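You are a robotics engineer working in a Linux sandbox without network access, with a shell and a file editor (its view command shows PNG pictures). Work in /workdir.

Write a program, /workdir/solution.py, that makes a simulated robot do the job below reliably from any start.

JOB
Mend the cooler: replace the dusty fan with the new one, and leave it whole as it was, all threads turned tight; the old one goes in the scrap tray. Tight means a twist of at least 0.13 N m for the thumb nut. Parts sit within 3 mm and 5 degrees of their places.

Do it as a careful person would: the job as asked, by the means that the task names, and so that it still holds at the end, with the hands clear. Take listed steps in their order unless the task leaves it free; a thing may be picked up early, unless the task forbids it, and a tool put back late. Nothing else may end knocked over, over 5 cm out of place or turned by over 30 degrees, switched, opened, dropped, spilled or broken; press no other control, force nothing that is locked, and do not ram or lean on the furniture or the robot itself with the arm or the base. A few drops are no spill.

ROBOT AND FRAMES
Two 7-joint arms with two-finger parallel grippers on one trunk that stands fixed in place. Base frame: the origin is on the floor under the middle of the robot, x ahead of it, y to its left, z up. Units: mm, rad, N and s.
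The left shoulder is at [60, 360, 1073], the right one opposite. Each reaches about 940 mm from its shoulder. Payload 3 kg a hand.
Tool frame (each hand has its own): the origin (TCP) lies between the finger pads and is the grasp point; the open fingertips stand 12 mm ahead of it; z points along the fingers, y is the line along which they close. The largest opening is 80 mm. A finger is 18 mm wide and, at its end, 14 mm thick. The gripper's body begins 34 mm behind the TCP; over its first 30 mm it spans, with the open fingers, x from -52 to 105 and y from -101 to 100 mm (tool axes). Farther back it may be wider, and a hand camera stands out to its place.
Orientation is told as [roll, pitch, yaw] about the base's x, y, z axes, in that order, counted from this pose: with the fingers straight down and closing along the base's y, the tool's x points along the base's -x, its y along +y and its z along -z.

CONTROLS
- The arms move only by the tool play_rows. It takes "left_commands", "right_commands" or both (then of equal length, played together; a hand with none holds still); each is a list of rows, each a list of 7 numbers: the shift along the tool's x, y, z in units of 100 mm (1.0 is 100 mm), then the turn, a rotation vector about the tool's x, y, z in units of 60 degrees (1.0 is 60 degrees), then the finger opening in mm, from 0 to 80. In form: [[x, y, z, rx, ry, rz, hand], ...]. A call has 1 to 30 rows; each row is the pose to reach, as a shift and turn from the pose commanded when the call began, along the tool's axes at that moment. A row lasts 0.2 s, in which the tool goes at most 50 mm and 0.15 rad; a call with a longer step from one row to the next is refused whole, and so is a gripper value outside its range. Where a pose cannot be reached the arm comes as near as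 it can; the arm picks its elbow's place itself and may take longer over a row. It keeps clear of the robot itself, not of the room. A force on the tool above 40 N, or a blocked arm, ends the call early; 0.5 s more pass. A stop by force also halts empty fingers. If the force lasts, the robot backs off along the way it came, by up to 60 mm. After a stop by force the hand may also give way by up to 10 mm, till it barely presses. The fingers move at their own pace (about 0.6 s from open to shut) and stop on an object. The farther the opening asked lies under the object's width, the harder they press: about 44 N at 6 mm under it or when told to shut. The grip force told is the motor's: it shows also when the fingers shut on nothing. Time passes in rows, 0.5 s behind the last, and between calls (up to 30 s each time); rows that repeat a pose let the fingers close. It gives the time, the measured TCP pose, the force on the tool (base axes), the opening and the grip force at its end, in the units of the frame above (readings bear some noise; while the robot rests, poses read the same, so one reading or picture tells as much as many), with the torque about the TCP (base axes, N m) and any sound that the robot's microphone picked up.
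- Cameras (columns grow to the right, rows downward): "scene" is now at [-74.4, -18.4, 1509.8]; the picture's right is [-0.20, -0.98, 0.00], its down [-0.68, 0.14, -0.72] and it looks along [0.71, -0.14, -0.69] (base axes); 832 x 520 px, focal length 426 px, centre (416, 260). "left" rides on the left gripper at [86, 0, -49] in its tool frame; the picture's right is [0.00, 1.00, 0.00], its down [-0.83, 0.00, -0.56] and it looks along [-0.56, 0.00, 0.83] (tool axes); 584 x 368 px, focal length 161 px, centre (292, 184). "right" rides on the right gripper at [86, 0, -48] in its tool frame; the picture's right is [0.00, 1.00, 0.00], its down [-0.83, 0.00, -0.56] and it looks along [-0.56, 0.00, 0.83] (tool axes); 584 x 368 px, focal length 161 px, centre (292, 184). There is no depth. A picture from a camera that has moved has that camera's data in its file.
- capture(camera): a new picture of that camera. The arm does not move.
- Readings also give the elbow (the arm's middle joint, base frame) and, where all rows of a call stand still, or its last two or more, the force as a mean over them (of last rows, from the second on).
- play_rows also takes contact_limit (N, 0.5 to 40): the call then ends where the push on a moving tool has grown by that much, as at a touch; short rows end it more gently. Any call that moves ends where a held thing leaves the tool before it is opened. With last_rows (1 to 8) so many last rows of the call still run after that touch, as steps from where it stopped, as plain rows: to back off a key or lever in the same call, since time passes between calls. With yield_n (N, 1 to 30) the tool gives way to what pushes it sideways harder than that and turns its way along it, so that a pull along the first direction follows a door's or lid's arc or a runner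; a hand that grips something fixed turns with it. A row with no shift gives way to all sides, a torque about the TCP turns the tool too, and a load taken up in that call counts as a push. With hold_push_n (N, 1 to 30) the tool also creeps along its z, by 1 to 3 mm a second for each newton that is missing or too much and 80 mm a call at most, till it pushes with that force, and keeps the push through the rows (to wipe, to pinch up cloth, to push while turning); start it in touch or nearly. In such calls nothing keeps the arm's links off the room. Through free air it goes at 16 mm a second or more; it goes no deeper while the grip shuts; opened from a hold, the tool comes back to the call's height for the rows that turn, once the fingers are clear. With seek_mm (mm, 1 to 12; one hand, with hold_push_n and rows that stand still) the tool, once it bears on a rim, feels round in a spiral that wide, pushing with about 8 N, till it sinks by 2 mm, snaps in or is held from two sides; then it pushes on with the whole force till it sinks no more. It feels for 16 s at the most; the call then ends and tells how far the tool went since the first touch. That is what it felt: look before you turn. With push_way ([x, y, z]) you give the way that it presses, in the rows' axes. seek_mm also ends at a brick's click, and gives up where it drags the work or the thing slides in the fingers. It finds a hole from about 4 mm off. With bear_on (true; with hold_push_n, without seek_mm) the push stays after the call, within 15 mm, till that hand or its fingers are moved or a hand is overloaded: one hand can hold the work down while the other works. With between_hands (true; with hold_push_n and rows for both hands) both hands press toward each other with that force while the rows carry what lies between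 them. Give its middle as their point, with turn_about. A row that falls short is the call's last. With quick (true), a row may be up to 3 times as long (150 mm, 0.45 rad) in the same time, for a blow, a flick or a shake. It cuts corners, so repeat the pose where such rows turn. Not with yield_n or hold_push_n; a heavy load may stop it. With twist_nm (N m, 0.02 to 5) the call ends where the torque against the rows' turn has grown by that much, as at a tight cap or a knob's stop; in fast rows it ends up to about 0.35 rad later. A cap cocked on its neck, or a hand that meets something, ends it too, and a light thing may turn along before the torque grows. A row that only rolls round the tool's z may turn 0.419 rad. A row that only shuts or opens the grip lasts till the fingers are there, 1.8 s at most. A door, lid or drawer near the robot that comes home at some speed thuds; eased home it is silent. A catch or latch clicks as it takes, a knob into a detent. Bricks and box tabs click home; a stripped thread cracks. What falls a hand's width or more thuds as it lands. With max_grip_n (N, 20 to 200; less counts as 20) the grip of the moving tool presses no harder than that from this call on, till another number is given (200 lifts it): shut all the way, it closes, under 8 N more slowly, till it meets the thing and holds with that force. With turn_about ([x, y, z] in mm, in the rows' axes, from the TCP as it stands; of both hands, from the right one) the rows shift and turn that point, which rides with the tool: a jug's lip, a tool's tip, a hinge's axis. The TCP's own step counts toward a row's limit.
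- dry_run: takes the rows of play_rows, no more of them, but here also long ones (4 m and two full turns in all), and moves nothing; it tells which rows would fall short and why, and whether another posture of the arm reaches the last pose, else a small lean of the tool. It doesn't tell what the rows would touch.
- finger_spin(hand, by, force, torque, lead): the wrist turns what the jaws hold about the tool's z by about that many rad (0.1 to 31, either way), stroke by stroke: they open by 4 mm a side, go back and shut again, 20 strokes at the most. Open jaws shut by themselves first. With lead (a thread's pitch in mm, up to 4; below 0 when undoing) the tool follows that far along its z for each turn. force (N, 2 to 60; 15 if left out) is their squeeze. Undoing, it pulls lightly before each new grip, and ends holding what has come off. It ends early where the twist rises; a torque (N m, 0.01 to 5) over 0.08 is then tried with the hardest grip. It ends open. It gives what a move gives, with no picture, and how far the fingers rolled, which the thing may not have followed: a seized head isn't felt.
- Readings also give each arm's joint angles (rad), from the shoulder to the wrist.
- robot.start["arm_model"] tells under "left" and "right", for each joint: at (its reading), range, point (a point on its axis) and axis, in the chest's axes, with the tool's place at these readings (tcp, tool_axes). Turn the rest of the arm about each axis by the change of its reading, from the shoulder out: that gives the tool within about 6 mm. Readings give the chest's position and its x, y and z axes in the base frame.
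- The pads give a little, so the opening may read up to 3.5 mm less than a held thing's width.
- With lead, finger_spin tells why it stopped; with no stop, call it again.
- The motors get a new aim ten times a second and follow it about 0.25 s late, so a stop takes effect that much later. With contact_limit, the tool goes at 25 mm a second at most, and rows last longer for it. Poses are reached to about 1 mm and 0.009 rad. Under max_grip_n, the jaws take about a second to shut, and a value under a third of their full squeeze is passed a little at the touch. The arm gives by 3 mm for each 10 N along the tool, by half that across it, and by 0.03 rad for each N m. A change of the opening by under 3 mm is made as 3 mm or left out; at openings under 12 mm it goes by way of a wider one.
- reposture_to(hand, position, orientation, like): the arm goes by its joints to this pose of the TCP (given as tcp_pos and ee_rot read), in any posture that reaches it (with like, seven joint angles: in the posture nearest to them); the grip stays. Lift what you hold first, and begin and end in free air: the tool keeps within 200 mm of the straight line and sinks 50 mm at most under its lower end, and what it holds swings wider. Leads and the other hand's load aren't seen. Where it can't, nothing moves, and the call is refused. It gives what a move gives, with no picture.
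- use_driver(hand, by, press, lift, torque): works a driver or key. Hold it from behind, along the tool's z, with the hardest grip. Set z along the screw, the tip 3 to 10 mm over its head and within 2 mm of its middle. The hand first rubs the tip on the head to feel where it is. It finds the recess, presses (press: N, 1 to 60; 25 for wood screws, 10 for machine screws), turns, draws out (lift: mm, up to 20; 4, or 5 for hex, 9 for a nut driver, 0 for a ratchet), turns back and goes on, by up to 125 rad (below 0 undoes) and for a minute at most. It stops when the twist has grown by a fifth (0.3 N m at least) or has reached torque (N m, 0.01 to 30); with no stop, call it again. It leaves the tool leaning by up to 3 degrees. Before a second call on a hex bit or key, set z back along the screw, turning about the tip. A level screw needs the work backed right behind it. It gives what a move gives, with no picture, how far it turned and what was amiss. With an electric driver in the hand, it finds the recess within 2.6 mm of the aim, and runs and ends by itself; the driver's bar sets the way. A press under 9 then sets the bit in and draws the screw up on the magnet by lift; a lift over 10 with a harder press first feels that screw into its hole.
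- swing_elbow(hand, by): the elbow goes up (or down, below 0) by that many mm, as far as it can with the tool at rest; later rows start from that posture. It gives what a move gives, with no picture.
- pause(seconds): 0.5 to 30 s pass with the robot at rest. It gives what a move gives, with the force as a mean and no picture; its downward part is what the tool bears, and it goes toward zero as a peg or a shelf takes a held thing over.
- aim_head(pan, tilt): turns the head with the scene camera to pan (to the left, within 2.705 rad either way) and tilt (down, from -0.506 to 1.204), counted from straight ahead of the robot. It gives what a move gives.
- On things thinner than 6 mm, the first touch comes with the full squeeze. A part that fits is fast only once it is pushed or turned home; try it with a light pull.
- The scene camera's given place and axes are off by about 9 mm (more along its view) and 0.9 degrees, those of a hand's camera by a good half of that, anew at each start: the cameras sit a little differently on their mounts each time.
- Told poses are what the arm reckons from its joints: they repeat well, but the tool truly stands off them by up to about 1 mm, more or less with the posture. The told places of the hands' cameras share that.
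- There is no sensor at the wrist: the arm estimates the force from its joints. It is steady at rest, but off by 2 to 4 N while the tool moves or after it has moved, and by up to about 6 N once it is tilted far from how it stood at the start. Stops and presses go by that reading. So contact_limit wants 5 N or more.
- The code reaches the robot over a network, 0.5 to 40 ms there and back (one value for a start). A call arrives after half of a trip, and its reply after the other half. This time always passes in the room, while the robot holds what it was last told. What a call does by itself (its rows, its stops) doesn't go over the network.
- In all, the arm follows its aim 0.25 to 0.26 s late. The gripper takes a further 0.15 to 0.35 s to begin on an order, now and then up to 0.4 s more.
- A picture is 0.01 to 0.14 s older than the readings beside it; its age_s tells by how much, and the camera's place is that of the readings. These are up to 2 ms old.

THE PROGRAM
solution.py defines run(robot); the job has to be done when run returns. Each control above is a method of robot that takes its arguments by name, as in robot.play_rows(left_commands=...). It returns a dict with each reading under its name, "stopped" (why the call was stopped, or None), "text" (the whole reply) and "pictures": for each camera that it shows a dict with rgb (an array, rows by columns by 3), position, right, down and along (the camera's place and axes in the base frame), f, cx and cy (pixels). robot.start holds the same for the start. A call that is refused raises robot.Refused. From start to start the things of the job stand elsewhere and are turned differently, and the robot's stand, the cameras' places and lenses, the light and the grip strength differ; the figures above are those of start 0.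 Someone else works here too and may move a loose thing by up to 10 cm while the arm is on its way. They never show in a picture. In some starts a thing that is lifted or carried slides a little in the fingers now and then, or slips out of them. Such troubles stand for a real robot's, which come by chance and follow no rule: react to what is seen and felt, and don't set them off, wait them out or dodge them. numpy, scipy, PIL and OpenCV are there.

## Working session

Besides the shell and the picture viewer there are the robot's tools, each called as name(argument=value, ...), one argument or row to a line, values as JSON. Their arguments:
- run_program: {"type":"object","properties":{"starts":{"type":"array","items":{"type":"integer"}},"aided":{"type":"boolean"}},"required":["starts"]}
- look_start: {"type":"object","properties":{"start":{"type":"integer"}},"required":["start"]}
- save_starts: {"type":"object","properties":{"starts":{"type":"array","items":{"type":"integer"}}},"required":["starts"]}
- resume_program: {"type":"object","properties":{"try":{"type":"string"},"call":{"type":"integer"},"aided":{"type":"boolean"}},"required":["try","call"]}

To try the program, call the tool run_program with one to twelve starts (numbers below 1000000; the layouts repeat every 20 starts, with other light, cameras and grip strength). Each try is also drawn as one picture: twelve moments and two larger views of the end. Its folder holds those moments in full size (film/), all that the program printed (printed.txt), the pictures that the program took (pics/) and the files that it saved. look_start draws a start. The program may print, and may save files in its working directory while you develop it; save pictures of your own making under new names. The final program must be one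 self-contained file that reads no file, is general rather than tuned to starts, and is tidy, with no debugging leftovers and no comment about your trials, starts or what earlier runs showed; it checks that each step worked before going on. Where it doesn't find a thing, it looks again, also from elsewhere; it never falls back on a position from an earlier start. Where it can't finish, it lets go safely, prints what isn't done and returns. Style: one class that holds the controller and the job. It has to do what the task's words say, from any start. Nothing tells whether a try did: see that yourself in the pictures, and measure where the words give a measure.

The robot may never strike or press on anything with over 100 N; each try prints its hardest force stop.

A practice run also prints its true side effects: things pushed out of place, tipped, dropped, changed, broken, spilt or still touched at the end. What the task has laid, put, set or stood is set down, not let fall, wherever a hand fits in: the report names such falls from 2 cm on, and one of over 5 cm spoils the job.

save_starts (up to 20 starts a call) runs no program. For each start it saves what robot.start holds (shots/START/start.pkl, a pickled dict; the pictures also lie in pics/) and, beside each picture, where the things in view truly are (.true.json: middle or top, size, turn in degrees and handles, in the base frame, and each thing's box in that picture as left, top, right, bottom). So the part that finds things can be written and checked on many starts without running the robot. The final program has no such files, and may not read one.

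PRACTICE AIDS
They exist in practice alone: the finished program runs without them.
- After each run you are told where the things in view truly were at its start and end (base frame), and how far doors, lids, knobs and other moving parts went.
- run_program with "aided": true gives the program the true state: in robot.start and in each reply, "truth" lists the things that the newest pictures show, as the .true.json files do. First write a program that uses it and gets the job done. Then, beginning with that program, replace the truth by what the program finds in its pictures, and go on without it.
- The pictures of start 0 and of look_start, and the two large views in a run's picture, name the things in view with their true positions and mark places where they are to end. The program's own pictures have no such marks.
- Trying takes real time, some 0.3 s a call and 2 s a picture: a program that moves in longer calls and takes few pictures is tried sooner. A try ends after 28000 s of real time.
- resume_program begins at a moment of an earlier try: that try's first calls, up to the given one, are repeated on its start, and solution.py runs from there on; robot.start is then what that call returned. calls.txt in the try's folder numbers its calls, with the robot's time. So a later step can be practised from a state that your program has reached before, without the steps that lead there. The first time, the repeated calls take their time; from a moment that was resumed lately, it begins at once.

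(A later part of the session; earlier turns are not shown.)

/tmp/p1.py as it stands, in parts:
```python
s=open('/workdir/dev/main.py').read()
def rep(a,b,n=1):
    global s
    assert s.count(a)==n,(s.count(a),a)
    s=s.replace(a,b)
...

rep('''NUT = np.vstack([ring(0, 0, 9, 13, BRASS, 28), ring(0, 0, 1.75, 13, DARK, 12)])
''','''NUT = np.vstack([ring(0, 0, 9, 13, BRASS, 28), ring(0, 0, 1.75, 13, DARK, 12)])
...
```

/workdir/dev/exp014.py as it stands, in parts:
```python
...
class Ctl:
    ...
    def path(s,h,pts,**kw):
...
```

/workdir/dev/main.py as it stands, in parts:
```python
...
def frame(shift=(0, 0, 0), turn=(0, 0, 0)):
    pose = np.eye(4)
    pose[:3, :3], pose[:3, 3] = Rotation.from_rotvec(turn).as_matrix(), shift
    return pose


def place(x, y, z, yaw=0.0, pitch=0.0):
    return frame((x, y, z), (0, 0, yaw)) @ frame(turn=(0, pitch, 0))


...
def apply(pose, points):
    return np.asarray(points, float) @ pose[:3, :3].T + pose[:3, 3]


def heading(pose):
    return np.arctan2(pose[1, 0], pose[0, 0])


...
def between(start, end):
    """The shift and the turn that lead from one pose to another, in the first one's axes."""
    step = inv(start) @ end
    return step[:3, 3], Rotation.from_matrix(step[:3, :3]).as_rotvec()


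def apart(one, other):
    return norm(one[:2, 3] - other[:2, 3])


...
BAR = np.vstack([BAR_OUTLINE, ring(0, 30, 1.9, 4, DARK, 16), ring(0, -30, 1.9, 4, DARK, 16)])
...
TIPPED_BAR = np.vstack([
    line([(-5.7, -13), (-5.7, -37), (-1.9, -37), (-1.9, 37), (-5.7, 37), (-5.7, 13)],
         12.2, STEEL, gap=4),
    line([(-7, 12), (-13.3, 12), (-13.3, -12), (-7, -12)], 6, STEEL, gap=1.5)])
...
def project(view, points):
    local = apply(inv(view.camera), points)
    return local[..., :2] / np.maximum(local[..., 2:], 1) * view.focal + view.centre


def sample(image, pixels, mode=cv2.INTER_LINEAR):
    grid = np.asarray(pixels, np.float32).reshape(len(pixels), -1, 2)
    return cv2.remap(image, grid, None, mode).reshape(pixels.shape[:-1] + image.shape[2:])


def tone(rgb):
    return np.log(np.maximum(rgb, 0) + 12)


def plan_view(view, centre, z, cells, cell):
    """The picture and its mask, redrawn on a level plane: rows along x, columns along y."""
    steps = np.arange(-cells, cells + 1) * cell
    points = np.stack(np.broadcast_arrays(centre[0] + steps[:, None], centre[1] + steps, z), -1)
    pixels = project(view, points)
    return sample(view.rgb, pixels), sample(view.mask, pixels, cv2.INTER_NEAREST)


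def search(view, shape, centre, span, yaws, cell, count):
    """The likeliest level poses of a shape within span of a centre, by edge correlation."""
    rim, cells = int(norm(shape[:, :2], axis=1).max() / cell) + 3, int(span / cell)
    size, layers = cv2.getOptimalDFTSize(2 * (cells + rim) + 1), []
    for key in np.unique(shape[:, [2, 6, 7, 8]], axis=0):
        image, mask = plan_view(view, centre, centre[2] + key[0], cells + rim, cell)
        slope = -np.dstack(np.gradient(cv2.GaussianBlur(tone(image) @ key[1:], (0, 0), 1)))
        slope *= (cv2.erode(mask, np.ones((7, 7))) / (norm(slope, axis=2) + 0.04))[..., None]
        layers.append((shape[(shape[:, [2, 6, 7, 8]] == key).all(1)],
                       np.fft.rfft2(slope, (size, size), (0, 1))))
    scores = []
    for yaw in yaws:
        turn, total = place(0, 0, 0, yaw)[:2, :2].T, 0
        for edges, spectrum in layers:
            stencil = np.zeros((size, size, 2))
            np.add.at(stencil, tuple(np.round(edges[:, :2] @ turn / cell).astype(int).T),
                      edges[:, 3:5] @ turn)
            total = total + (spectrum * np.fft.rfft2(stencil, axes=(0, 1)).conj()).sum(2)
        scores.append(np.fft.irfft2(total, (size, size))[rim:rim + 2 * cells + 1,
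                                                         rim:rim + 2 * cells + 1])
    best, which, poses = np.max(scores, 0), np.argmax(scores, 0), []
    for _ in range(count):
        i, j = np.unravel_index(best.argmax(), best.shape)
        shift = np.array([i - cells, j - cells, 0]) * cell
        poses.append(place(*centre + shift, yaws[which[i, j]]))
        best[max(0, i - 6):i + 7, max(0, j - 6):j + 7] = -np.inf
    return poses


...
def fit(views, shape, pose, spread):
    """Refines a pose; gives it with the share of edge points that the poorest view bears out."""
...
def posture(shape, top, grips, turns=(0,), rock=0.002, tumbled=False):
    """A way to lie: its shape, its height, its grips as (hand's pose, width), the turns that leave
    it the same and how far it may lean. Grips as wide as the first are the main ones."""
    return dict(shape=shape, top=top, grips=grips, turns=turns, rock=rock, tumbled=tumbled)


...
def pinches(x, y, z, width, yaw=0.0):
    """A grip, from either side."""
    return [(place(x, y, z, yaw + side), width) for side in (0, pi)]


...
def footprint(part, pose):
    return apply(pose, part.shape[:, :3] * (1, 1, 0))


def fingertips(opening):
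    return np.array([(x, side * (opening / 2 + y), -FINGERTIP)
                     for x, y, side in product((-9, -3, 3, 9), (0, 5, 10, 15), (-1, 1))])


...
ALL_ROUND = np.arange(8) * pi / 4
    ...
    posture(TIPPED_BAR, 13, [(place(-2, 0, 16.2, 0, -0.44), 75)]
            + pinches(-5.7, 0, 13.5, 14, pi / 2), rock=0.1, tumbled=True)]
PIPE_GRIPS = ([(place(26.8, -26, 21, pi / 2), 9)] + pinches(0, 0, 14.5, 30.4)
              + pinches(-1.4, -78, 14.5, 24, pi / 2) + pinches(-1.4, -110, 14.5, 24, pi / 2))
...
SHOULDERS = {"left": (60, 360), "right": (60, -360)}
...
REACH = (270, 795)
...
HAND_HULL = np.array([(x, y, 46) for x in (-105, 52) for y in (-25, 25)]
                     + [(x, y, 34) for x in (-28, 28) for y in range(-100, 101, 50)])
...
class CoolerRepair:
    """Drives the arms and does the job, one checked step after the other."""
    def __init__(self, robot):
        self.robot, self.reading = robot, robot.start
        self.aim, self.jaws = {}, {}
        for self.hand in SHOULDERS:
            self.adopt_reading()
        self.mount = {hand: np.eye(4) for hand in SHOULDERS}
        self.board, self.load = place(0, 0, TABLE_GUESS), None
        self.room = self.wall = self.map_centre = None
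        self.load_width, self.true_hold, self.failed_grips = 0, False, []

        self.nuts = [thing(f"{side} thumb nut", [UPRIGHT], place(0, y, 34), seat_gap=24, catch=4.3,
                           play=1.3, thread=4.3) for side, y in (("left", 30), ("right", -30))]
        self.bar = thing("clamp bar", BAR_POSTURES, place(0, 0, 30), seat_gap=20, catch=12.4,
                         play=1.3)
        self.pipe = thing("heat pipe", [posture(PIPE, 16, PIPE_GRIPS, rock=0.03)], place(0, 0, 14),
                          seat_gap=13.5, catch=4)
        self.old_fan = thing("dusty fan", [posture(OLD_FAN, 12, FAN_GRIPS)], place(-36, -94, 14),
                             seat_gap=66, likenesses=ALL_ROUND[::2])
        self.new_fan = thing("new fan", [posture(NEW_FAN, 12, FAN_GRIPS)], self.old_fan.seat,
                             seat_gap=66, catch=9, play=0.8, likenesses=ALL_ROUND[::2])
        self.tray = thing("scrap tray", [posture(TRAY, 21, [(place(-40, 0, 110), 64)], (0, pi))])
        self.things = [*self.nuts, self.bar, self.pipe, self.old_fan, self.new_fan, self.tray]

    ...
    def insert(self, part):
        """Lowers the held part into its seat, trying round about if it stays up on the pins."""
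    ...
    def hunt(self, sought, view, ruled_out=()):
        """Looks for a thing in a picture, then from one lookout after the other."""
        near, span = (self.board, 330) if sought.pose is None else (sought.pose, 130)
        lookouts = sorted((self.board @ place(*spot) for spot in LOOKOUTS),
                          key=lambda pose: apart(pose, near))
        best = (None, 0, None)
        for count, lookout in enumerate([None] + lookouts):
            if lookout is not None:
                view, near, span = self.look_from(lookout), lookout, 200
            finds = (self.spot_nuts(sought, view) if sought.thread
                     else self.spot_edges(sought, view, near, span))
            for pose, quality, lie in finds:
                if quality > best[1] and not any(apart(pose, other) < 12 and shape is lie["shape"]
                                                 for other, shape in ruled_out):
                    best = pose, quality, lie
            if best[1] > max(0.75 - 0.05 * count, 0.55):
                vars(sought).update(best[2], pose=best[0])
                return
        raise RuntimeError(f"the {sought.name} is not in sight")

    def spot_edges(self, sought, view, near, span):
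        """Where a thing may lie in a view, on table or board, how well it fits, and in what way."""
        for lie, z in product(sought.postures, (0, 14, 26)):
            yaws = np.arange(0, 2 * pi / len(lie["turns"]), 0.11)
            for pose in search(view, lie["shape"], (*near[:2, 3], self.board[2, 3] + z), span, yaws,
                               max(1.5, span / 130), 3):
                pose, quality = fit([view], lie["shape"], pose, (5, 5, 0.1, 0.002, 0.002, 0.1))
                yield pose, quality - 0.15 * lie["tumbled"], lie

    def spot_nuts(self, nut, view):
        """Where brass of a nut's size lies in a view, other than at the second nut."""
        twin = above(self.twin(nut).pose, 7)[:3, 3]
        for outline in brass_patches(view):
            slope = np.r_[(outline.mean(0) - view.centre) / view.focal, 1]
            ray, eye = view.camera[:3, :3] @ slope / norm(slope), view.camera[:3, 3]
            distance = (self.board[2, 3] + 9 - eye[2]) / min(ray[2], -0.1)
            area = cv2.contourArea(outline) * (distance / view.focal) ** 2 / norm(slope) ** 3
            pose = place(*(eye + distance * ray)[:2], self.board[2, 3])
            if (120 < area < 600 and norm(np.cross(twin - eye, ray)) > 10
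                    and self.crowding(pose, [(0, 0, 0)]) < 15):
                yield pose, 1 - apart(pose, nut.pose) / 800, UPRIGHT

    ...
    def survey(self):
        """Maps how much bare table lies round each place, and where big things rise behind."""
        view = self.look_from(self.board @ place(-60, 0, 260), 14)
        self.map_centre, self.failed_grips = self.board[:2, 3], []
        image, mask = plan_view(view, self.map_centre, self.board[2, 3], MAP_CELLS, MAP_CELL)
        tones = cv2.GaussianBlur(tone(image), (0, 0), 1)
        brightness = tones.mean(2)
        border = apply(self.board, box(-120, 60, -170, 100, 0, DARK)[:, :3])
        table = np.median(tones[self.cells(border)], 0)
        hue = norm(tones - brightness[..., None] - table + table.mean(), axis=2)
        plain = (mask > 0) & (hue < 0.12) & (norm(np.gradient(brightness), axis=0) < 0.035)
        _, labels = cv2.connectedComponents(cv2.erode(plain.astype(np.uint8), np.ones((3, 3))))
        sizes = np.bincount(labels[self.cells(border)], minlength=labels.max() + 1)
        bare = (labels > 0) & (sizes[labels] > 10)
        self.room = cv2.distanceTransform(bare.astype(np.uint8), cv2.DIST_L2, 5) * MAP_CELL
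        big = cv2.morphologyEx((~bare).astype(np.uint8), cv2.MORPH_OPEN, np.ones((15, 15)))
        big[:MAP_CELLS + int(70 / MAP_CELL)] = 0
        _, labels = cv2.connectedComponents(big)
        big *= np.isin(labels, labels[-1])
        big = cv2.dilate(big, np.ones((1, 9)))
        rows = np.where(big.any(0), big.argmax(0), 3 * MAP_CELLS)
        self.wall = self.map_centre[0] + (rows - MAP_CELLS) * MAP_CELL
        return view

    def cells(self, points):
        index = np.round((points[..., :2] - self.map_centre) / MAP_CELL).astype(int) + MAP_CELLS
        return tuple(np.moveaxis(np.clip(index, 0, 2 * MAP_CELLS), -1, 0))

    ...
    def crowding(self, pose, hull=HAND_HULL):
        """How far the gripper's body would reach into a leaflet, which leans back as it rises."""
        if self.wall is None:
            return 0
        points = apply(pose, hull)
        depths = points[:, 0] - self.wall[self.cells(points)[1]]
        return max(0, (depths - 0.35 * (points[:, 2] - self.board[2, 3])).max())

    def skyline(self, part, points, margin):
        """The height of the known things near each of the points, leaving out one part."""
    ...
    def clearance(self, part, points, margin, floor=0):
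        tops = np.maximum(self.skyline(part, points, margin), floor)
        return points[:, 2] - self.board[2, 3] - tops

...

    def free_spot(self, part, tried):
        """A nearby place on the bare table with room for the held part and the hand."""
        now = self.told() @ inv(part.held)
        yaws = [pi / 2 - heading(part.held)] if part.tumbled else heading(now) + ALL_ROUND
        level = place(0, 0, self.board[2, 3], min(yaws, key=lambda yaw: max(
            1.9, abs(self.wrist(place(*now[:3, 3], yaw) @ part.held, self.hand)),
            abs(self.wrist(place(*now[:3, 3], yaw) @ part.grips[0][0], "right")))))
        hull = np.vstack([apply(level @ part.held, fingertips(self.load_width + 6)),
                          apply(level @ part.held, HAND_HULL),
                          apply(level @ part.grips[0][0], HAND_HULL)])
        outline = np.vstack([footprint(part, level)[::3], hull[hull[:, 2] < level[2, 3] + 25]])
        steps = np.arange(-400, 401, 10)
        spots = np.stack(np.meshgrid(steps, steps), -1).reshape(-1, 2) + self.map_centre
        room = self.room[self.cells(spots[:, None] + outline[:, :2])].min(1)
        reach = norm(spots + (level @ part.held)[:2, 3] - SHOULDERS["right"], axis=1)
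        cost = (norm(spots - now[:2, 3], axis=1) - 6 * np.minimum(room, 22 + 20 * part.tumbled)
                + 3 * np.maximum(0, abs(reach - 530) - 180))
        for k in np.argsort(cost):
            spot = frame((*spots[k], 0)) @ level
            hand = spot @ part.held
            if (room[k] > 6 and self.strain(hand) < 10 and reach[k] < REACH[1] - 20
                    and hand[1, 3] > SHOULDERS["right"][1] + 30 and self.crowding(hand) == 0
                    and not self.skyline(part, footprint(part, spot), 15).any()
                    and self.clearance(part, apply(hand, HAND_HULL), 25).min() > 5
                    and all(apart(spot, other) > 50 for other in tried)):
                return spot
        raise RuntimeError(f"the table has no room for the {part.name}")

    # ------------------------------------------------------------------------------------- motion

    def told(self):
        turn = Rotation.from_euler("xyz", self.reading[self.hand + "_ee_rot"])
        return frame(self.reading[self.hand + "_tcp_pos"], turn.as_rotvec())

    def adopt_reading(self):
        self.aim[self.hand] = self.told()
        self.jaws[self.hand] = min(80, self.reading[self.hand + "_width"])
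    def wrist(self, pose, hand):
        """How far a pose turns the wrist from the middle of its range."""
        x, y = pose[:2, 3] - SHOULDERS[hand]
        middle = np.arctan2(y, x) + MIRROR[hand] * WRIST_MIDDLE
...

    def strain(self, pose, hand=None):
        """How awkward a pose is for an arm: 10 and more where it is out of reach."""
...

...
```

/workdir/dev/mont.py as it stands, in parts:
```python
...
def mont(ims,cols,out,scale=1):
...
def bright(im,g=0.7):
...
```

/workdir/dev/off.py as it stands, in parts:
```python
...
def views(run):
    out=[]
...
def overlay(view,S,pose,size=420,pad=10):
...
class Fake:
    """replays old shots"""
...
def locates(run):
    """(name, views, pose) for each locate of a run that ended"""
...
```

run_program(
  starts=[1,7,10,11],
  aided=true,
)

```text
start 1: the program ran to its end; ended at 582 s after 334 calls; force stops 0; side effects: none; picture: runs/033_start1/film.png
truly, at the start (base frame, mm): new fan middle [463.0, 60.0, 746.0], turned -150.0 degrees; copper heat pipe middle [548.0, -131.0, 762.0], turned -90.0 degrees; clamp bar middle [540.0, -78.0, 777.0], turned -90.0 degrees; thumb nut middle [540.0, -48.0, 781.0], turned -90.0 degrees; thumb nut middle [540.0, -108.0, 781.0], turned -90.0 degrees; dusty fan middle [504.0, -172.0, 760.0], turned -90.0 degrees; scrap tray top [547.0, -345.0, 744.0], turned -90.0 degrees; scrap tray middle [547.0, -345.0, 751.0], turned -90.0 degrees; leaflet middle [766.0, -172.0, 873.0], turned -88.0 degrees; rubber foot middle [407.0, 265.0, 746.0], turned -95.0 degrees; rubber foot middle [467.0, 265.0, 746.0], turned -81.0 degrees; plug block middle [537.0, 265.0, 750.0], turned -82.0 degrees; battery cover middle [487.0, 345.0, 750.0], turned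 2.0 degrees
truly, at the end (base frame, mm): new fan middle [519.0, 127.0, 746.0], turned -139.0 degrees; copper heat pipe middle [548.0, -131.0, 762.0], turned -90.0 degrees; clamp bar middle [512.0, -114.0, 761.0], turned 86.0 degrees; thumb nut middle [561.0, 33.0, 746.0], turned 78.0 degrees; thumb nut middle [380.0, -108.0, 746.0], turned 76.0 degrees; dusty fan middle [504.0, -172.0, 760.0], turned -90.0 degrees; scrap tray top [547.0, -345.0, 744.0], turned -90.0 degrees; scrap tray middle [547.0, -345.0, 751.0], turned -90.0 degrees; battery cell middle [395.0, 450.0, 753.0], turned -180.0 degrees; battery cover middle [487.0, 345.0, 750.0], turned 2.0 degrees; rubber foot middle [407.0, 265.0, 746.0], turned -95.0 degrees; leaflet middle [766.0, -172.0, 873.0], turned -88.0 degrees; protection board middle [442.0, 550.0, 753.0], turned -90.0 degrees; rubber foot middle [467.0, 265.0, 746.0], turned -81.0 degrees; cell holder middle [403.0, 550.0, 745.0], turned -90.0 degrees; plug block middle [537.0, 265.0, 750.0], turned -82.0 degrees

start 7: the program ran to its end; ended at 832 s after 417 calls; force stops 0; side effects: none; picture: runs/033_start7/film.png
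truly, at the start (base frame, mm): new fan middle [583.0, 162.0, 746.0], turned -35.0 degrees; copper heat pipe middle [548.0, -131.0, 762.0], turned -90.0 degrees; clamp bar middle [540.0, -78.0, 777.0], turned -90.0 degrees; thumb nut middle [540.0, -48.0, 781.0], turned -90.0 degrees; thumb nut middle [540.0, -108.0, 781.0], turned -90.0 degrees; dusty fan middle [504.0, -172.0, 760.0], turned -90.0 degrees; scrap tray top [547.0, -345.0, 744.0], turned -90.0 degrees; scrap tray middle [547.0, -345.0, 751.0], turned -90.0 degrees; plug block middle [537.0, 265.0, 750.0], turned -82.0 degrees; rubber foot middle [467.0, 265.0, 746.0], turned -81.0 degrees; battery cover middle [487.0, 345.0, 750.0], turned 2.0 degrees; leaflet middle [758.0, -242.0, 873.0], turned -98.0 degrees; rubber foot middle [407.0, 265.0, 746.0], turned -95.0 degrees
truly, at the end (base frame, mm): new fan middle [583.0, 162.0, 746.0], turned -35.0 degrees; copper heat pipe middle [548.0, -131.0, 762.0], turned -90.0 degrees; clamp bar middle [620.0, 33.0, 746.0], turned -90.0 degrees; thumb nut middle [540.0, 32.0, 746.0], turned 78.0 degrees; thumb nut middle [381.0, -108.0, 746.0], turned 74.0 degrees; dusty fan middle [504.0, -172.0, 760.0], turned -90.0 degrees; scrap tray top [547.0, -345.0, 744.0], turned -90.0 degrees; scrap tray middle [547.0, -345.0, 751.0], turned -90.0 degrees; battery cell middle [395.0, 450.0, 753.0], turned -180.0 degrees; leaflet middle [758.0, -242.0, 873.0], turned -98.0 degrees; battery cover middle [487.0, 345.0, 750.0], turned 2.0 degrees; rubber foot middle [407.0, 265.0, 746.0], turned -95.0 degrees; protection board middle [442.0, 550.0, 753.0], turned -90.0 degrees; rubber foot middle [467.0, 265.0, 746.0], turned -81.0 degrees; cell holder middle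 [403.0, 550.0, 745.0], turned -90.0 degrees; plug block middle [537.0, 265.0, 750.0], turned -82.0 degrees

start 10: the program ran to its end; ended at 461 s after 222 calls; force stops 0; side effects: clamp bar on the floor; picture: runs/033_start10/film.png
truly, at the start (base frame, mm): new fan middle [637.0, -15.0, 746.0], turned 100.0 degrees; copper heat pipe middle [698.0, -231.0, 762.0], turned -90.0 degrees; clamp bar middle [690.0, -178.0, 777.0], turned -90.0 degrees; thumb nut middle [690.0, -148.0, 781.0], turned -90.0 degrees; thumb nut middle [690.0, -208.0, 781.0], turned -90.0 degrees; dusty fan middle [654.0, -272.0, 760.0], turned -90.0 degrees; scrap tray top [697.0, -445.0, 744.0], turned -90.0 degrees; rubber foot middle [557.0, 165.0, 746.0], turned -95.0 degrees; rubber foot middle [617.0, 165.0, 746.0], turned -81.0 degrees; scrap tray middle [697.0, -445.0, 751.0], turned -90.0 degrees; battery cover middle [637.0, 245.0, 750.0], turned 2.0 degrees; plug block middle [687.0, 165.0, 750.0], turned -82.0 degrees
truly, at the end (base frame, mm): new fan middle [637.0, -15.0, 746.0], turned 100.0 degrees; copper heat pipe middle [698.0, -231.0, 762.0], turned -90.0 degrees; clamp bar middle [577.0, -228.0, 6.0], turned 177.0 degrees; thumb nut middle [670.0, -77.0, 746.0], turned 29.0 degrees; thumb nut middle [530.0, -207.0, 746.0], turned -20.0 degrees; dusty fan middle [654.0, -272.0, 760.0], turned -90.0 degrees; scrap tray top [697.0, -445.0, 744.0], turned -90.0 degrees; battery cell middle [545.0, 350.0, 753.0], turned -180.0 degrees; cell holder middle [553.0, 450.0, 745.0], turned -90.0 degrees; protection board middle [592.0, 450.0, 753.0], turned -90.0 degrees; scrap tray middle [697.0, -445.0, 751.0], turned -90.0 degrees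; battery cover middle [637.0, 245.0, 750.0], turned 2.0 degrees; rubber foot middle [557.0, 165.0, 746.0], turned -95.0 degrees

start 11: the program ran to its end; ended at 731 s after 396 calls; force stops 0; side effects: none; picture: runs/033_start11/film.png
truly, at the start (base frame, mm): new fan middle [505.0, 151.0, 746.0], turned -31.0 degrees; copper heat pipe middle [598.0, -131.0, 762.0], turned -90.0 degrees; clamp bar middle [590.0, -78.0, 777.0], turned -90.0 degrees; thumb nut middle [590.0, -48.0, 781.0], turned -90.0 degrees; thumb nut middle [590.0, -108.0, 781.0], turned -90.0 degrees; dusty fan middle [554.0, -172.0, 760.0], turned -90.0 degrees; scrap tray top [597.0, -345.0, 744.0], turned -90.0 degrees; scrap tray middle [597.0, -345.0, 751.0], turned -90.0 degrees; rubber foot middle [517.0, 265.0, 746.0], turned -81.0 degrees; plug block middle [587.0, 265.0, 750.0], turned -82.0 degrees; rubber foot middle [457.0, 265.0, 746.0], turned -95.0 degrees; battery cover middle [537.0, 345.0, 750.0], turned 2.0 degrees; leaflet middle [819.0, -84.0, 873.0], turned -99.0 degrees; battery cell middle [445.0, 450.0, 753.0], turned -180.0 degrees
truly, at the end (base frame, mm): new fan middle [505.0, 151.0, 746.0], turned -31.0 degrees; copper heat pipe middle [598.0, -131.0, 762.0], turned -90.0 degrees; clamp bar middle [479.0, -67.0, 747.0], turned -124.0 degrees; thumb nut middle [590.0, 32.0, 746.0], turned 79.0 degrees; thumb nut middle [519.0, 33.0, 746.0], turned 75.0 degrees; dusty fan middle [554.0, -172.0, 760.0], turned -90.0 degrees; scrap tray top [597.0, -345.0, 744.0], turned -90.0 degrees; scrap tray middle [597.0, -345.0, 751.0], turned -90.0 degrees; battery cell middle [445.0, 450.0, 753.0], turned -180.0 degrees; battery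 cover middle [537.0, 345.0, 750.0], turned 2.0 degrees; rubber foot middle [457.0, 265.0, 746.0], turned -95.0 degrees; protection board middle [492.0, 550.0, 753.0], turned -90.0 degrees; cell holder middle [453.0, 550.0, 745.0], turned -90.0 degrees; rubber foot middle [517.0, 265.0, 746.0], turned -81.0 degrees; plug block middle [587.0, 265.0, 750.0], turned -82.0 degrees; leaflet middle [819.0, -84.0, 873.0], turned -99.0 degrees
```

```bash
cd /workdir; python dev/ld.py $(ls runs | grep ^033_)
```

```text
== 033_start1
bar (-28 -33 ) -> (-28 -36 19 yaw 176 TILT 176) L w6/0 pickF L w24/0 pickF L w6/0 pickF L w24/0 pickF L w6/0 pickF L w24/0 pickF L w6/0 pickF L w24/0 pickF L w6/0 pickF L w24/0 pickF !! FAIL no; 
== 033_start10
bar (-45 16 ) -> (-42 16 19 yaw 192 TILT 108) H L w75/74 P !! FAIL the table has no room for the clamp bar; 
== 033_start11
bar (-61 -3 ) -> (-110 12 7 yaw -34 TILT 120) H H H H H H L reachF pickF L reachF pickF L reachF pickF L reachF pickF L reachF pickF L reachF pickF L reachF pickF L reachF pickF L reachF pickF L reachF pickF !! FAIL no; 
== 033_start7
bar (-39 -16 ) -> (80 112 5 yaw 0 TILT 0) H H H H H L !! OK 0; L w6/0 
bar (-148 4 ) -> (80 112 5 yaw 0 TILT 0) H H H H H H H H H H !! FAIL the clamp bar could not be measured; 
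```

```bash
cd /workdir; for r in 7 11; do echo == $r; awk '/LANDED/{f=1} f' runs/033_start$r/log.txt | grep -E "< hunt|< locate|< reach|LANDED" | cut -c1-100 | sed 's/^ *//' | head -20; done; python - <<'EOF'
import sys; sys.path.insert(0,'dev')
from off import *
V=views('033_start11'); L=locates('033_start11')[-1]
T=TIPPED_BAR
print(L.ids,L.x)
mont([overlay(v,S,L.pose,330,30) for S in (T,BAR) for v in L.views],4,'v/a.png')
EOF
```

```text
== 7
!! LANDED clamp bar [([79.8, 111.7, 5.4], 0.0, 0)]
< hunt  ('(-76.4 20.4 -0.0 | -0.0 0.0 -0.9)', [([79.8, 111.7, 5.4], 0.0, 0)])
< hunt  ('(-83.4 -0.9 26.0 | -0.0 0.0 0.1)', [([79.8, 111.7, 5.4], 0.0, 0)])
< hunt  ('(-90.4 19.2 26.0 | 0.0 0.0 179.6)', [([79.8, 111.7, 5.4], 0.0, 0)])
< hunt  ('(116.1 -13.4 26.0 | 0.0 -0.1 172.7)', [([79.8, 111.7, 5.4], 0.0, 0)])
< hunt  ('(80.0 110.2 -0.0 | -0.0 0.0 -0.4)', [([79.8, 111.7, 5.4], 0.0, 0)])
< locate  ('(80.0 110.7 -0.2 | 0.2 -0.0 -0.4)', [([79.8, 111.7, 5.4], 0.0, 0)])
< locate  ('(79.9 110.5 -0.5 | 0.3 -0.0 -0.3)', [([79.8, 111.7, 5.4], 0.0, 0)])
!! LANDED clamp bar [([79.8, 111.7, 5.4], 0.0, 0)]
< hunt  ('(-82.4 -12.0 14.0 | -0.0 -0.0 -0.3)', [([79.8, 111.7, 5.4], 0.0, 0)])
< hunt  ('(-83.4 9.5 26.0 | 0.0 -0.0 179.6)', [([79.8, 111.7, 5.4], 0.0, 0)])
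< hunt  ('(-76.3 20.6 0.0 | -0.0 0.0 -0.7)', [([79.8, 111.7, 5.4], 0.0, 0)])
< hunt  ('(-248.5 32.4 0.0 | 0.0 0.0 0.2)', [([79.8, 111.7, 5.4], 0.0, 0)])
< hunt  ('(-130.6 19.9 26.0 | 0.0 0.1 -0.3)', [([79.8, 111.7, 5.4], 0.0, 0)])
< hunt  ('(-73.0 -20.0 0.0 | -0.0 -0.1 -0.5)', [([79.8, 111.7, 5.4], 0.0, 0)])
< hunt  ('(-256.6 -44.6 -0.0 | -0.0 0.0 -178.5)', [([79.8, 111.7, 5.4], 0.0, 0)])
< hunt  ('(-73.0 2.2 0.0 | 0.0 -0.1 -0.5)', [([79.8, 111.7, 5.4], 0.0, 0)])
< hunt  ('(-50.0 -267.3 -0.0 | -0.0 -0.1 -178.1)', [([79.8, 111.7, 5.4], 0.0, 0)])
< hunt  ('(116.3 -274.8 14.0 | -0.0 -0.0 -8.0)', [([79.8, 111.7, 5.4], 0.0, 0)])
== 11
!! LANDED clamp bar [([-110.2, 11.5, 7.2], -34.0, 120)]
< hunt  ('(-80.1 11.2 14.1 | 0.1 -0.0 -0.2)', [([-110.2, 11.5, 7.2], -34.0, 120)])
< hunt  ('(-76.9 -7.2 25.9 | 0.0 -0.0 0.6)', [([-110.2, 11.5, 7.2], -34.0, 120)])
< hunt  ('(-112.5 12.0 0.1 | 0.0 0.1 143.6)', [([-110.2, 11.5, 7.2], -34.0, 120)])
< hunt  ('(-89.7 -3.1 26.0 | 0.0 -0.0 179.6)', [([-110.2, 11.5, 7.2], -34.0, 120)])
< hunt  ('(-90.2 19.3 26.0 | -0.0 -0.0 0.2)', [([-110.2, 11.5, 7.2], -34.0, 120)])
< hunt  ('(-117.3 13.9 -0.0 | -0.0 -0.0 151.6)', [([-110.2, 11.5, 7.2], -34.0, 120)])
< locate  ('(-116.6 15.6 3.8 | 0.3 -14.0 146.2)', [([-110.2, 11.5, 7.2], -34.0, 120)])
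< reach_for False ('right', '(-109.2 10.9 38.5 | 0.0 0.2 56.4)')
< locate  ('(-116.4 15.8 3.1 | 0.1 -13.3 146.3)', [([-110.2, 11.5, 7.2], -34.0, 120)])
< reach_for False ('right', '(-108.5 9.7 41.0 | 0.2 -0.3 56.4)')
< locate  ('(-116.8 15.1 4.3 | 1.2 -14.3 146.1)', [([-110.2, 11.5, 7.2], -34.0, 120)])
< reach_for False ('right', '(-108.7 9.2 38.6 | 0.4 0.8 56.4)')
< locate  ('(-116.4 15.8 3.5 | 0.5 -14.0 146.2)', [([-110.2, 11.5, 7.2], -34.0, 120)])
< reach_for False ('right', '(-107.8 10.0 41.6 | -0.1 0.5 56.4)')
< locate  ('(-116.9 15.2 4.4 | 1.2 -14.8 146.1)', [([-110.2, 11.5, 7.2], -34.0, 120)])
< reach_for False ('right', '(-107.2 9.9 42.2 | 0.1 1.2 56.4)')
< locate  ('(-116.4 15.8 3.5 | 0.7 -14.1 146.2)', [([-110.2, 11.5, 7.2], -34.0, 120)])
< reach_for False ('right', '(-107.6 11.1 41.1 | -0.1 0.5 56.2)')
< locate  ('(-116.6 15.6 3.4 | 0.7 -13.6 146.2)', [([-110.2, 11.5, 7.2], -34.0, 120)])
[81, 82] [-116.6, 15.6, 4.1, 0.7, -13.8, 146.2]
```

View /workdir/v/a.png

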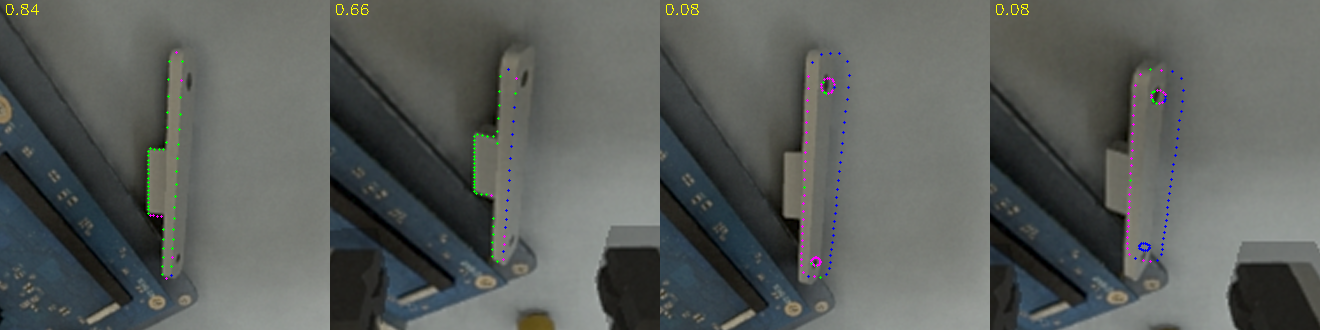

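```bash
cd /workdir; cat > /tmp/a11.py <<'EOF'
import sys,time; sys.path.insert(0,'/workdir/dev')
from off import *
ims=[]
for run,n in (('029_start1',33),('029_start10',33),('029_start11',40),('029_start14',33),('029_start7',50),('033_start7',None)):
    V=views(run); S=[k for k,v in enumerate(V) if abs(v.told[2,3]-v.board[2,3]-260)<3 and abs(v.told[0,3]-v.board[0,3]+60)<3 and k>8]
    a,b=V[S[0]],V[n or S[-1]]
    def pv(v): 
        im,m=plan_view(v,b.board[:2,3],b.board[2,3]+10,150,2.); return cv2.GaussianBlur(tone(im),(0,0),.7)
    A,B=pv(a),pv(b); k=np.ones((3,3))
    d=np.maximum(B-cv2.dilate(A,k),cv2.erode(A,k)-B).max(2)
    print(run,S[0],np.median(B-A,(0,1)))
    ims+=[bright(np.clip(np.exp(B)-12,0,255).astype('u1'))[::-1,::-1],np.dstack([(d>.06)*120+(d>.12)*135]*3).astype('u1')[::-1,::-1]]
mont(ims,4,'/workdir/v/a.png')
EOF
python /tmp/a11.py
```

```text
029_start1 10 [-0.03 -0.03 -0.03]
029_start10 10 [-0. -0. -0.]
029_start11 10 [0.11 0.11 0.11]
029_start14 10 [-0.15 -0.15 -0.15]
029_start7 10 [0.01 0.01 0.01]
033_start7 10 [0.   0.01 0.  ]
```

View /workdir/v/a.png

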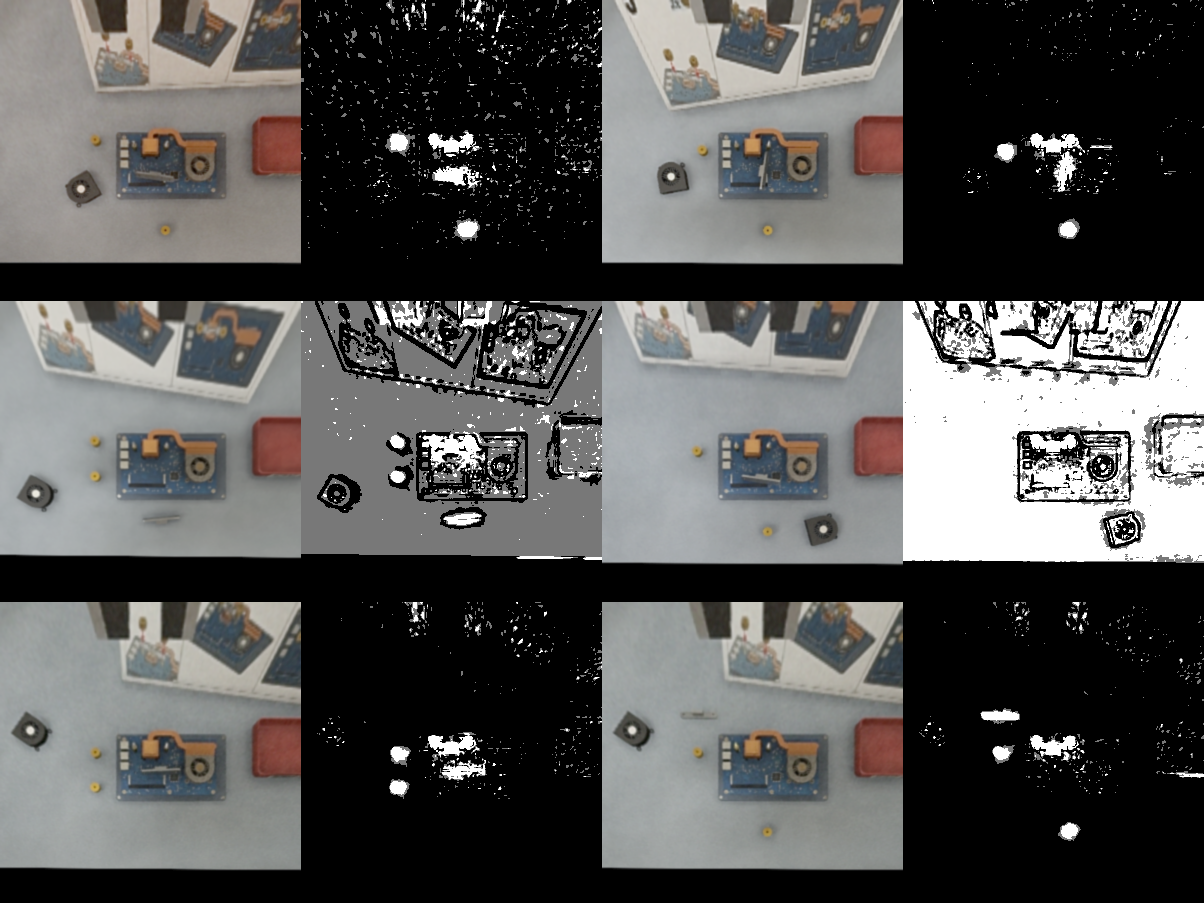

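```bash
cd /workdir; cat > /tmp/p35.py <<'EOF'
exec(open('/tmp/p1.py').read().split("rep('''NUT =")[0])
rep('''            + pinches(-5.7, 0, 13.5, 14, pi / 2), rock=0.1, tumbled=True)]
''','''            + pinches(-5.7, 0, 13.5, 14, pi / 2) + pinches(-2, 27, 13.5, 5, pi / 2)
            + pinches(-2, -27, 13.5, 5, pi / 2), rock=0.1, tumbled=True)]
''')
rep('''        self.room = self.wall = self.map_centre = None
''','''        self.room = self.wall = self.map_centre = self.first_tones = self.changed = None
''')
rep('''        """Maps how much bare table lies round each place, and where big things rise behind."""
''','''        """Maps the bare table, what has changed since the start, and where big things rise behind."""
''')
rep('''        big = cv2.morphologyEx((~bare).astype(np.uint8), cv2.MORPH_OPEN, np.ones((15, 15)))
''','''
        self.first_tones = tones if self.first_tones is None else self.first_tones
        change = tones - self.first_tones
        change = norm(change - np.median(change[self.cells(border)], 0), axis=2)
        self.changed = cv2.dilate(np.uint8(change > 0.2), np.ones((5, 5)))

        big = cv2.morphologyEx((~bare).astype(np.uint8), cv2.MORPH_OPEN, np.ones((15, 15)))
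''')
rep('''        best = (None, 0, None)
''','''        best = (None, 0, None)
        if sought is self.bar:
            view, span = self.survey(), 200
''')
rep('''                yield pose, quality - 0.15 * lie["tumbled"], lie
''','''                if sought is self.bar:
                    # Any straight edge looks much like the bar, but only the bar is new there.
                    new = self.changed[self.cells(apply(pose, lie["shape"][:, :3]))].mean()
                    quality -= 0.3 * (1 - new) + 0.1 * lie["tumbled"]
                yield pose, quality, lie
''')
between('''    def free_spot(''','''    # ------------------------------------------------------------------------------------- motion''','''    def free_spot(self, part, tried):
        """A nearby place on the bare table with room for the held part and the hand."""
        now = self.told() @ inv(part.held)
        steps = np.arange(-400, 401, 10)
        spots = np.stack(np.meshgrid(steps, steps), -1).reshape(-1, 2) + self.map_centre

        def awkwardness(yaw):
            pose = place(*now[:3, 3], yaw)
            return max(1.9, abs(self.wrist(pose @ part.held, self.hand)),
                       abs(self.wrist(pose @ part.grips[0][0], "right")))

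        first = pi / 2 - heading(part.held) if part.tumbled else heading(now)
        for yaw in sorted(first + ALL_ROUND, key=awkwardness):
            level = place(0, 0, self.board[2, 3], yaw)
            hull = apply(level @ part.held, np.vstack([fingertips(self.load_width + 6), HAND_HULL]))
            outline = np.vstack([footprint(part, level)[::3], hull[hull[:, 2] < level[2, 3] + 25]])
            room = self.room[self.cells(spots[:, None] + outline[:, :2])].min(1)
            reach = norm(spots + (level @ part.held)[:2, 3] - SHOULDERS["right"], axis=1)
            cost = (norm(spots - now[:2, 3], axis=1) - 6 * np.minimum(room, 22 + 20 * part.tumbled)
                    + 3 * np.maximum(0, abs(reach - 530) - 180))
            for k in np.argsort(cost):
                spot = frame((*spots[k], 0)) @ level
                hand = spot @ part.held
                if (room[k] > 6 and self.strain(hand) < 10 and reach[k] < REACH[1] - 20
                        and hand[1, 3] > SHOULDERS["right"][1] + 30 and self.crowding(hand) == 0
                        and not self.skyline(part, footprint(part, spot), 15).any()
                        and self.clearance(part, apply(hand, HAND_HULL), 25).min() > 5
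                        and all(apart(spot, other) > 50 for other in tried)):
                    return spot
        raise RuntimeError(f"the table has no room for the {part.name}")

''')
open('/workdir/dev/main.py','w').write(s)
EOF
python /tmp/p35.py
cat > /tmp/a12.py <<'EOF'
import sys,time; sys.path.insert(0,'/workdir/dev')
from off import *
from multiprocessing import Pool
def job(a):
    run,n=a; V=views(run); S=[k for k,v in enumerate(V) if abs(v.told[2,3]-v.board[2,3]-260)<3 and abs(v.told[0,3]-v.board[0,3]+60)<3 and k>8]
    c=CoolerRepair(Fake()); v=V[n if n>0 else S[n]]; c.board=v.board
    for w in (V[S[0]],v): c.look_from=lambda *a:w; c.survey()
    t=[t for t in v.truth if 'bar' in t['name']][0]; ce=np.array(t['centre']); t0=time.process_time()
    f=sorted(c.spot_edges(c.bar,v,place(*ce+(30,-40,0)),200),key=lambda f:-f[1])
    return '%s tilt %d %.1fs '%(run,t['tilt'],time.process_time()-t0)+' '.join('%.2f%s/%d'%(q,'T' if l['tumbled'] else 'U',norm(apply(p,l['shape'][:,:3]).mean(0)[:2]-ce[:2])) for p,q,l in f[:6])
if __name__=='__main__':
    for r in Pool(2).map(job,[('029_start1',33),('029_start10',33),('029_start11',40),('029_start14',33),('029_start7',50),('033_start7',-1)]+[('032_start%d'%k,5) and ('032_start%d'%k,-5) for k in (102,103,104,105,106,108,109,112,113,115,116,119)]): print(r)
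EOF
OMP_NUM_THREADS=1 python /tmp/a12.py
```

```text
029_start1 tilt 117 2.8s 0.83T/7 0.82U/1 0.74U/5 0.63T/3 0.47T/1 0.40U/36
029_start10 tilt 120 2.5s 0.90T/5 0.83T/2 0.61U/49 0.54U/44 0.51T/3 0.50U/41
029_start11 tilt 108 2.2s 0.40U/66 0.40U/59 0.35U/62 0.35U/64 0.34U/72 0.22T/108
029_start14 tilt 108 2.8s 0.90T/1 0.85T/6 0.85T/2 0.51U/15 0.39U/20 0.33U/38
029_start7 tilt 108 2.5s 0.88T/7 0.88T/2 0.79T/3 0.65U/10 0.60U/10 0.44U/65
033_start7 tilt 0 2.2s 0.37U/175 0.37U/181 0.37T/141 0.34U/195 0.33U/194 0.31T/146
032_start102 tilt 0 2.1s 1.00U/0 0.80U/6 0.72U/12 0.60U/10 0.56U/2 0.52U/13
032_start103 tilt 0 2.0s 0.97U/0 0.82U/4 0.72U/7 0.57U/10 0.52U/13 0.50U/2
032_start104 tilt 0 2.0s 0.37U/193 0.36U/194 0.35U/187 0.34U/181 0.34U/192 0.33U/189
032_start105 tilt 0 2.1s 0.37U/137 0.34U/112 0.31U/127 0.28U/109 0.27U/99 0.25U/119
032_start106 tilt 0 2.0s 1.00U/0 0.86U/2 0.74U/2 0.73U/7 0.60T/1 0.59U/9
032_start108 tilt 0 2.0s 0.98U/1 0.83U/2 0.74U/3 0.74U/8 0.60T/1 0.56U/5
032_start109 tilt 0 1.8s 0.81U/1 0.60U/6 0.41U/129 0.35T/169 0.35T/171 0.35T/159
032_start112 tilt 0 1.9s 0.40T/320 0.33T/266 0.27U/102 0.27U/102 0.25U/98 0.24U/112
032_start113 tilt 0 2.0s 0.28U/116 0.23U/151 0.23U/142 0.23U/137 0.23U/140 0.22U/177
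032_start115 tilt 0 1.8s 0.53U/184 0.44U/137 0.44U/135 0.43U/120 0.42U/136 0.41T/197
032_start116 tilt 0 1.9s 1.00U/0 0.81U/2 0.74U/3 0.61T/2 0.60U/11 0.58U/9
032_start119 tilt 0 1.9s 0.40U/200 0.35U/185 0.33U/198 0.30U/192 0.30U/194 0.30T/147
```

```bash
cd /workdir; cat > /tmp/p36.py <<'EOF'
exec(open('/tmp/p1.py').read().split("rep('''NUT =")[0])
between('def plan_view(','def search(','''def lattice(centre, z, cells, cell):
    """Points on a level plane round a centre: rows along x, columns along y."""
    steps = np.arange(-cells, cells + 1) * cell
    return np.stack(np.broadcast_arrays(centre[0] + steps[:, None], centre[1] + steps, z), -1)


def plan_view(view, *plane):
    """The picture and its mask, redrawn on a lattice."""
    pixels = project(view, lattice(*plane))
    return sample(view.rgb, pixels), sample(view.mask, pixels, cv2.INTER_NEAREST)


''')
rep('''def search(view, shape, centre, span, yaws, cell, count):''','''def search(view, shape, centre, span, yaws, cell, count, possible=lambda points: 1):''')
rep('''    best, which, poses = np.max(scores, 0), np.argmax(scores, 0), []
''','''    points = lattice(centre, centre[2], cells, cell)
    best, which, poses = np.max(scores, 0) * possible(points), np.argmax(scores, 0), []
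''')
rep('''        shift = np.array([i - cells, j - cells, 0]) * cell
        poses.append(place(*centre + shift, yaws[which[i, j]]))
''','''        poses.append(place(*points[i, j], yaws[which[i, j]]))
''')
between('    def spot_edges(','    def spot_nuts(','''    def spot_edges(self, sought, view, near, span):
        """Where a thing may lie in a view, how well it fits there, and in which posture."""
        def possible(points):
            # Any straight edge looks much like the bar, so it is sought where something is new.
            return self.changed[self.cells(points)] if sought is self.bar else 1

        for lie, z in product(sought.postures, (0, 14, 26)):
            shape, yaws = lie["shape"], np.arange(0, 2 * pi / len(lie["turns"]), 0.11)
            for pose in search(view, shape, (*near[:2, 3], self.board[2, 3] + z), span, yaws,
                               max(1.5, span / 130), 3, possible):
                pose, quality = fit([view], shape, pose, (5, 5, 0.1, 0.002, 0.002, 0.1))
                stale = 1 - np.mean(possible(apply(pose, shape[:, :3])))
                yield pose, quality - 0.3 * stale - 0.1 * lie["tumbled"], lie

''')
rep('''        """Maps the bare table, what has changed since the start, and where big things rise behind."""''','''        """Maps the bare table, what is new since the start, and where big things rise behind."""''')
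open('/workdir/dev/main.py','w').write(s)
EOF
python /tmp/p36.py; OMP_NUM_THREADS=1 python /tmp/a12.py; awk 'length>100{print FNR": "length": "$0}' dev/main.py
```

```text
029_start1 tilt 117 3.0s 0.83T/7 0.82U/1 0.74U/5 0.69U/2 0.66T/17 0.63T/3
029_start10 tilt 120 2.8s 0.90T/5 0.83T/2 0.61U/49 0.52U/90 0.51T/3 0.51U/97
029_start11 tilt 108 3.3s 0.47T/143 0.39U/152 0.38T/144 0.38T/137 0.38U/122 0.35T/132
029_start14 tilt 108 2.9s 0.90T/1 0.85T/6 0.85T/2 0.63T/2 0.61T/9 0.51U/15
029_start7 tilt 108 2.7s 0.88T/7 0.88T/7 0.88T/2 0.79T/3 0.67U/14 0.66U/8
033_start7 tilt 0 2.8s 0.48U/198 0.48U/143 0.44U/133 0.44T/158 0.42T/165 0.38U/173
032_start102 tilt 0 2.9s 1.00U/0 0.80U/6 0.73U/6 0.72U/12 0.60U/10 0.60T/1
032_start103 tilt 0 3.1s 0.97U/0 0.82U/4 0.72U/7 0.68U/13 0.64T/238 0.57U/10
032_start104 tilt 0 2.6s 0.53T/132 0.51U/212 0.51U/187 0.51T/132 0.50U/211 0.49T/235
032_start105 tilt 0 3.2s 0.69T/97 0.59U/144 0.58U/149 0.56T/83 0.56U/143 0.53U/154
032_start106 tilt 0 2.8s 1.00U/0 0.86U/2 0.74U/2 0.73U/7 0.60T/1 0.59U/9
032_start108 tilt 0 2.8s 0.98U/1 0.83U/2 0.74U/3 0.74U/8 0.60T/1 0.56U/5
032_start109 tilt 0 2.7s 0.81U/1 0.60U/6 0.45T/175 0.40T/26 0.40U/11 0.31T/30
032_start112 tilt 0 2.3s 0.50U/151 0.48U/154 0.48U/149 0.47T/103 0.43U/108 0.39T/92
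032_start113 tilt 0 2.8s 0.45T/123 0.43U/192 0.40T/128 0.38T/229 0.34U/138 0.34U/142
032_start115 tilt 0 1.8s 0.58U/185 0.55U/181 0.53U/184 0.52U/188 0.44T/216 0.44T/186
032_start116 tilt 0 2.7s 1.00U/0 0.81U/2 0.74U/3 0.73U/8 0.62U/10 0.61T/2
032_start119 tilt 0 2.7s 0.44T/117 0.44T/250 0.42U/229 0.42T/252 0.42T/251 0.41U/228
```

```bash
cd /workdir; cat > /tmp/a13.py <<'EOF'
import sys,time; sys.path.insert(0,'/workdir/dev')
from off import *
ims=[];ms=[]
for run,n in [('029_start11',40),('033_start7',-1)]+[('032_start%d'%k,-5) for k in (104,105,112,113,115,119)]:
    V=views(run); S=[k for k,v in enumerate(V) if abs(v.told[2,3]-v.board[2,3]-260)<3 and abs(v.told[0,3]-v.board[0,3]+60)<3 and k>8]
    c=CoolerRepair(Fake()); v=V[n if n>0 else S[n]]; c.board=v.board
    for w in (V[S[0]],v): c.look_from=lambda *a:w; c.survey()
    t=[t for t in v.truth if 'bar' in t['name']][0]; ce=np.array(t['centre']); P=place(*ce[:2],v.board[2,3],np.radians(t['yaw']+90))
    p,q=fit([v],BAR,P,(5,5,.1,.002,.002,.1)); ims.append(overlay(v,BAR,p,300,10)); print(run,round(q,2),c.changed[c.cells(apply(p,BAR[:,:3]))].mean())
mont(ims,4,'/workdir/v/a.png')
EOF
python /tmp/a13.py
```

```text
029_start11 0.39 1.0
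033_start7 0.53 1.0
032_start104 0.53 1.0
032_start105 0.58 1.0
032_start112 0.3 1.0
032_start113 0.27 0.7272727272727273
032_start115 0.65 1.0
032_start119 0.5 1.0
```

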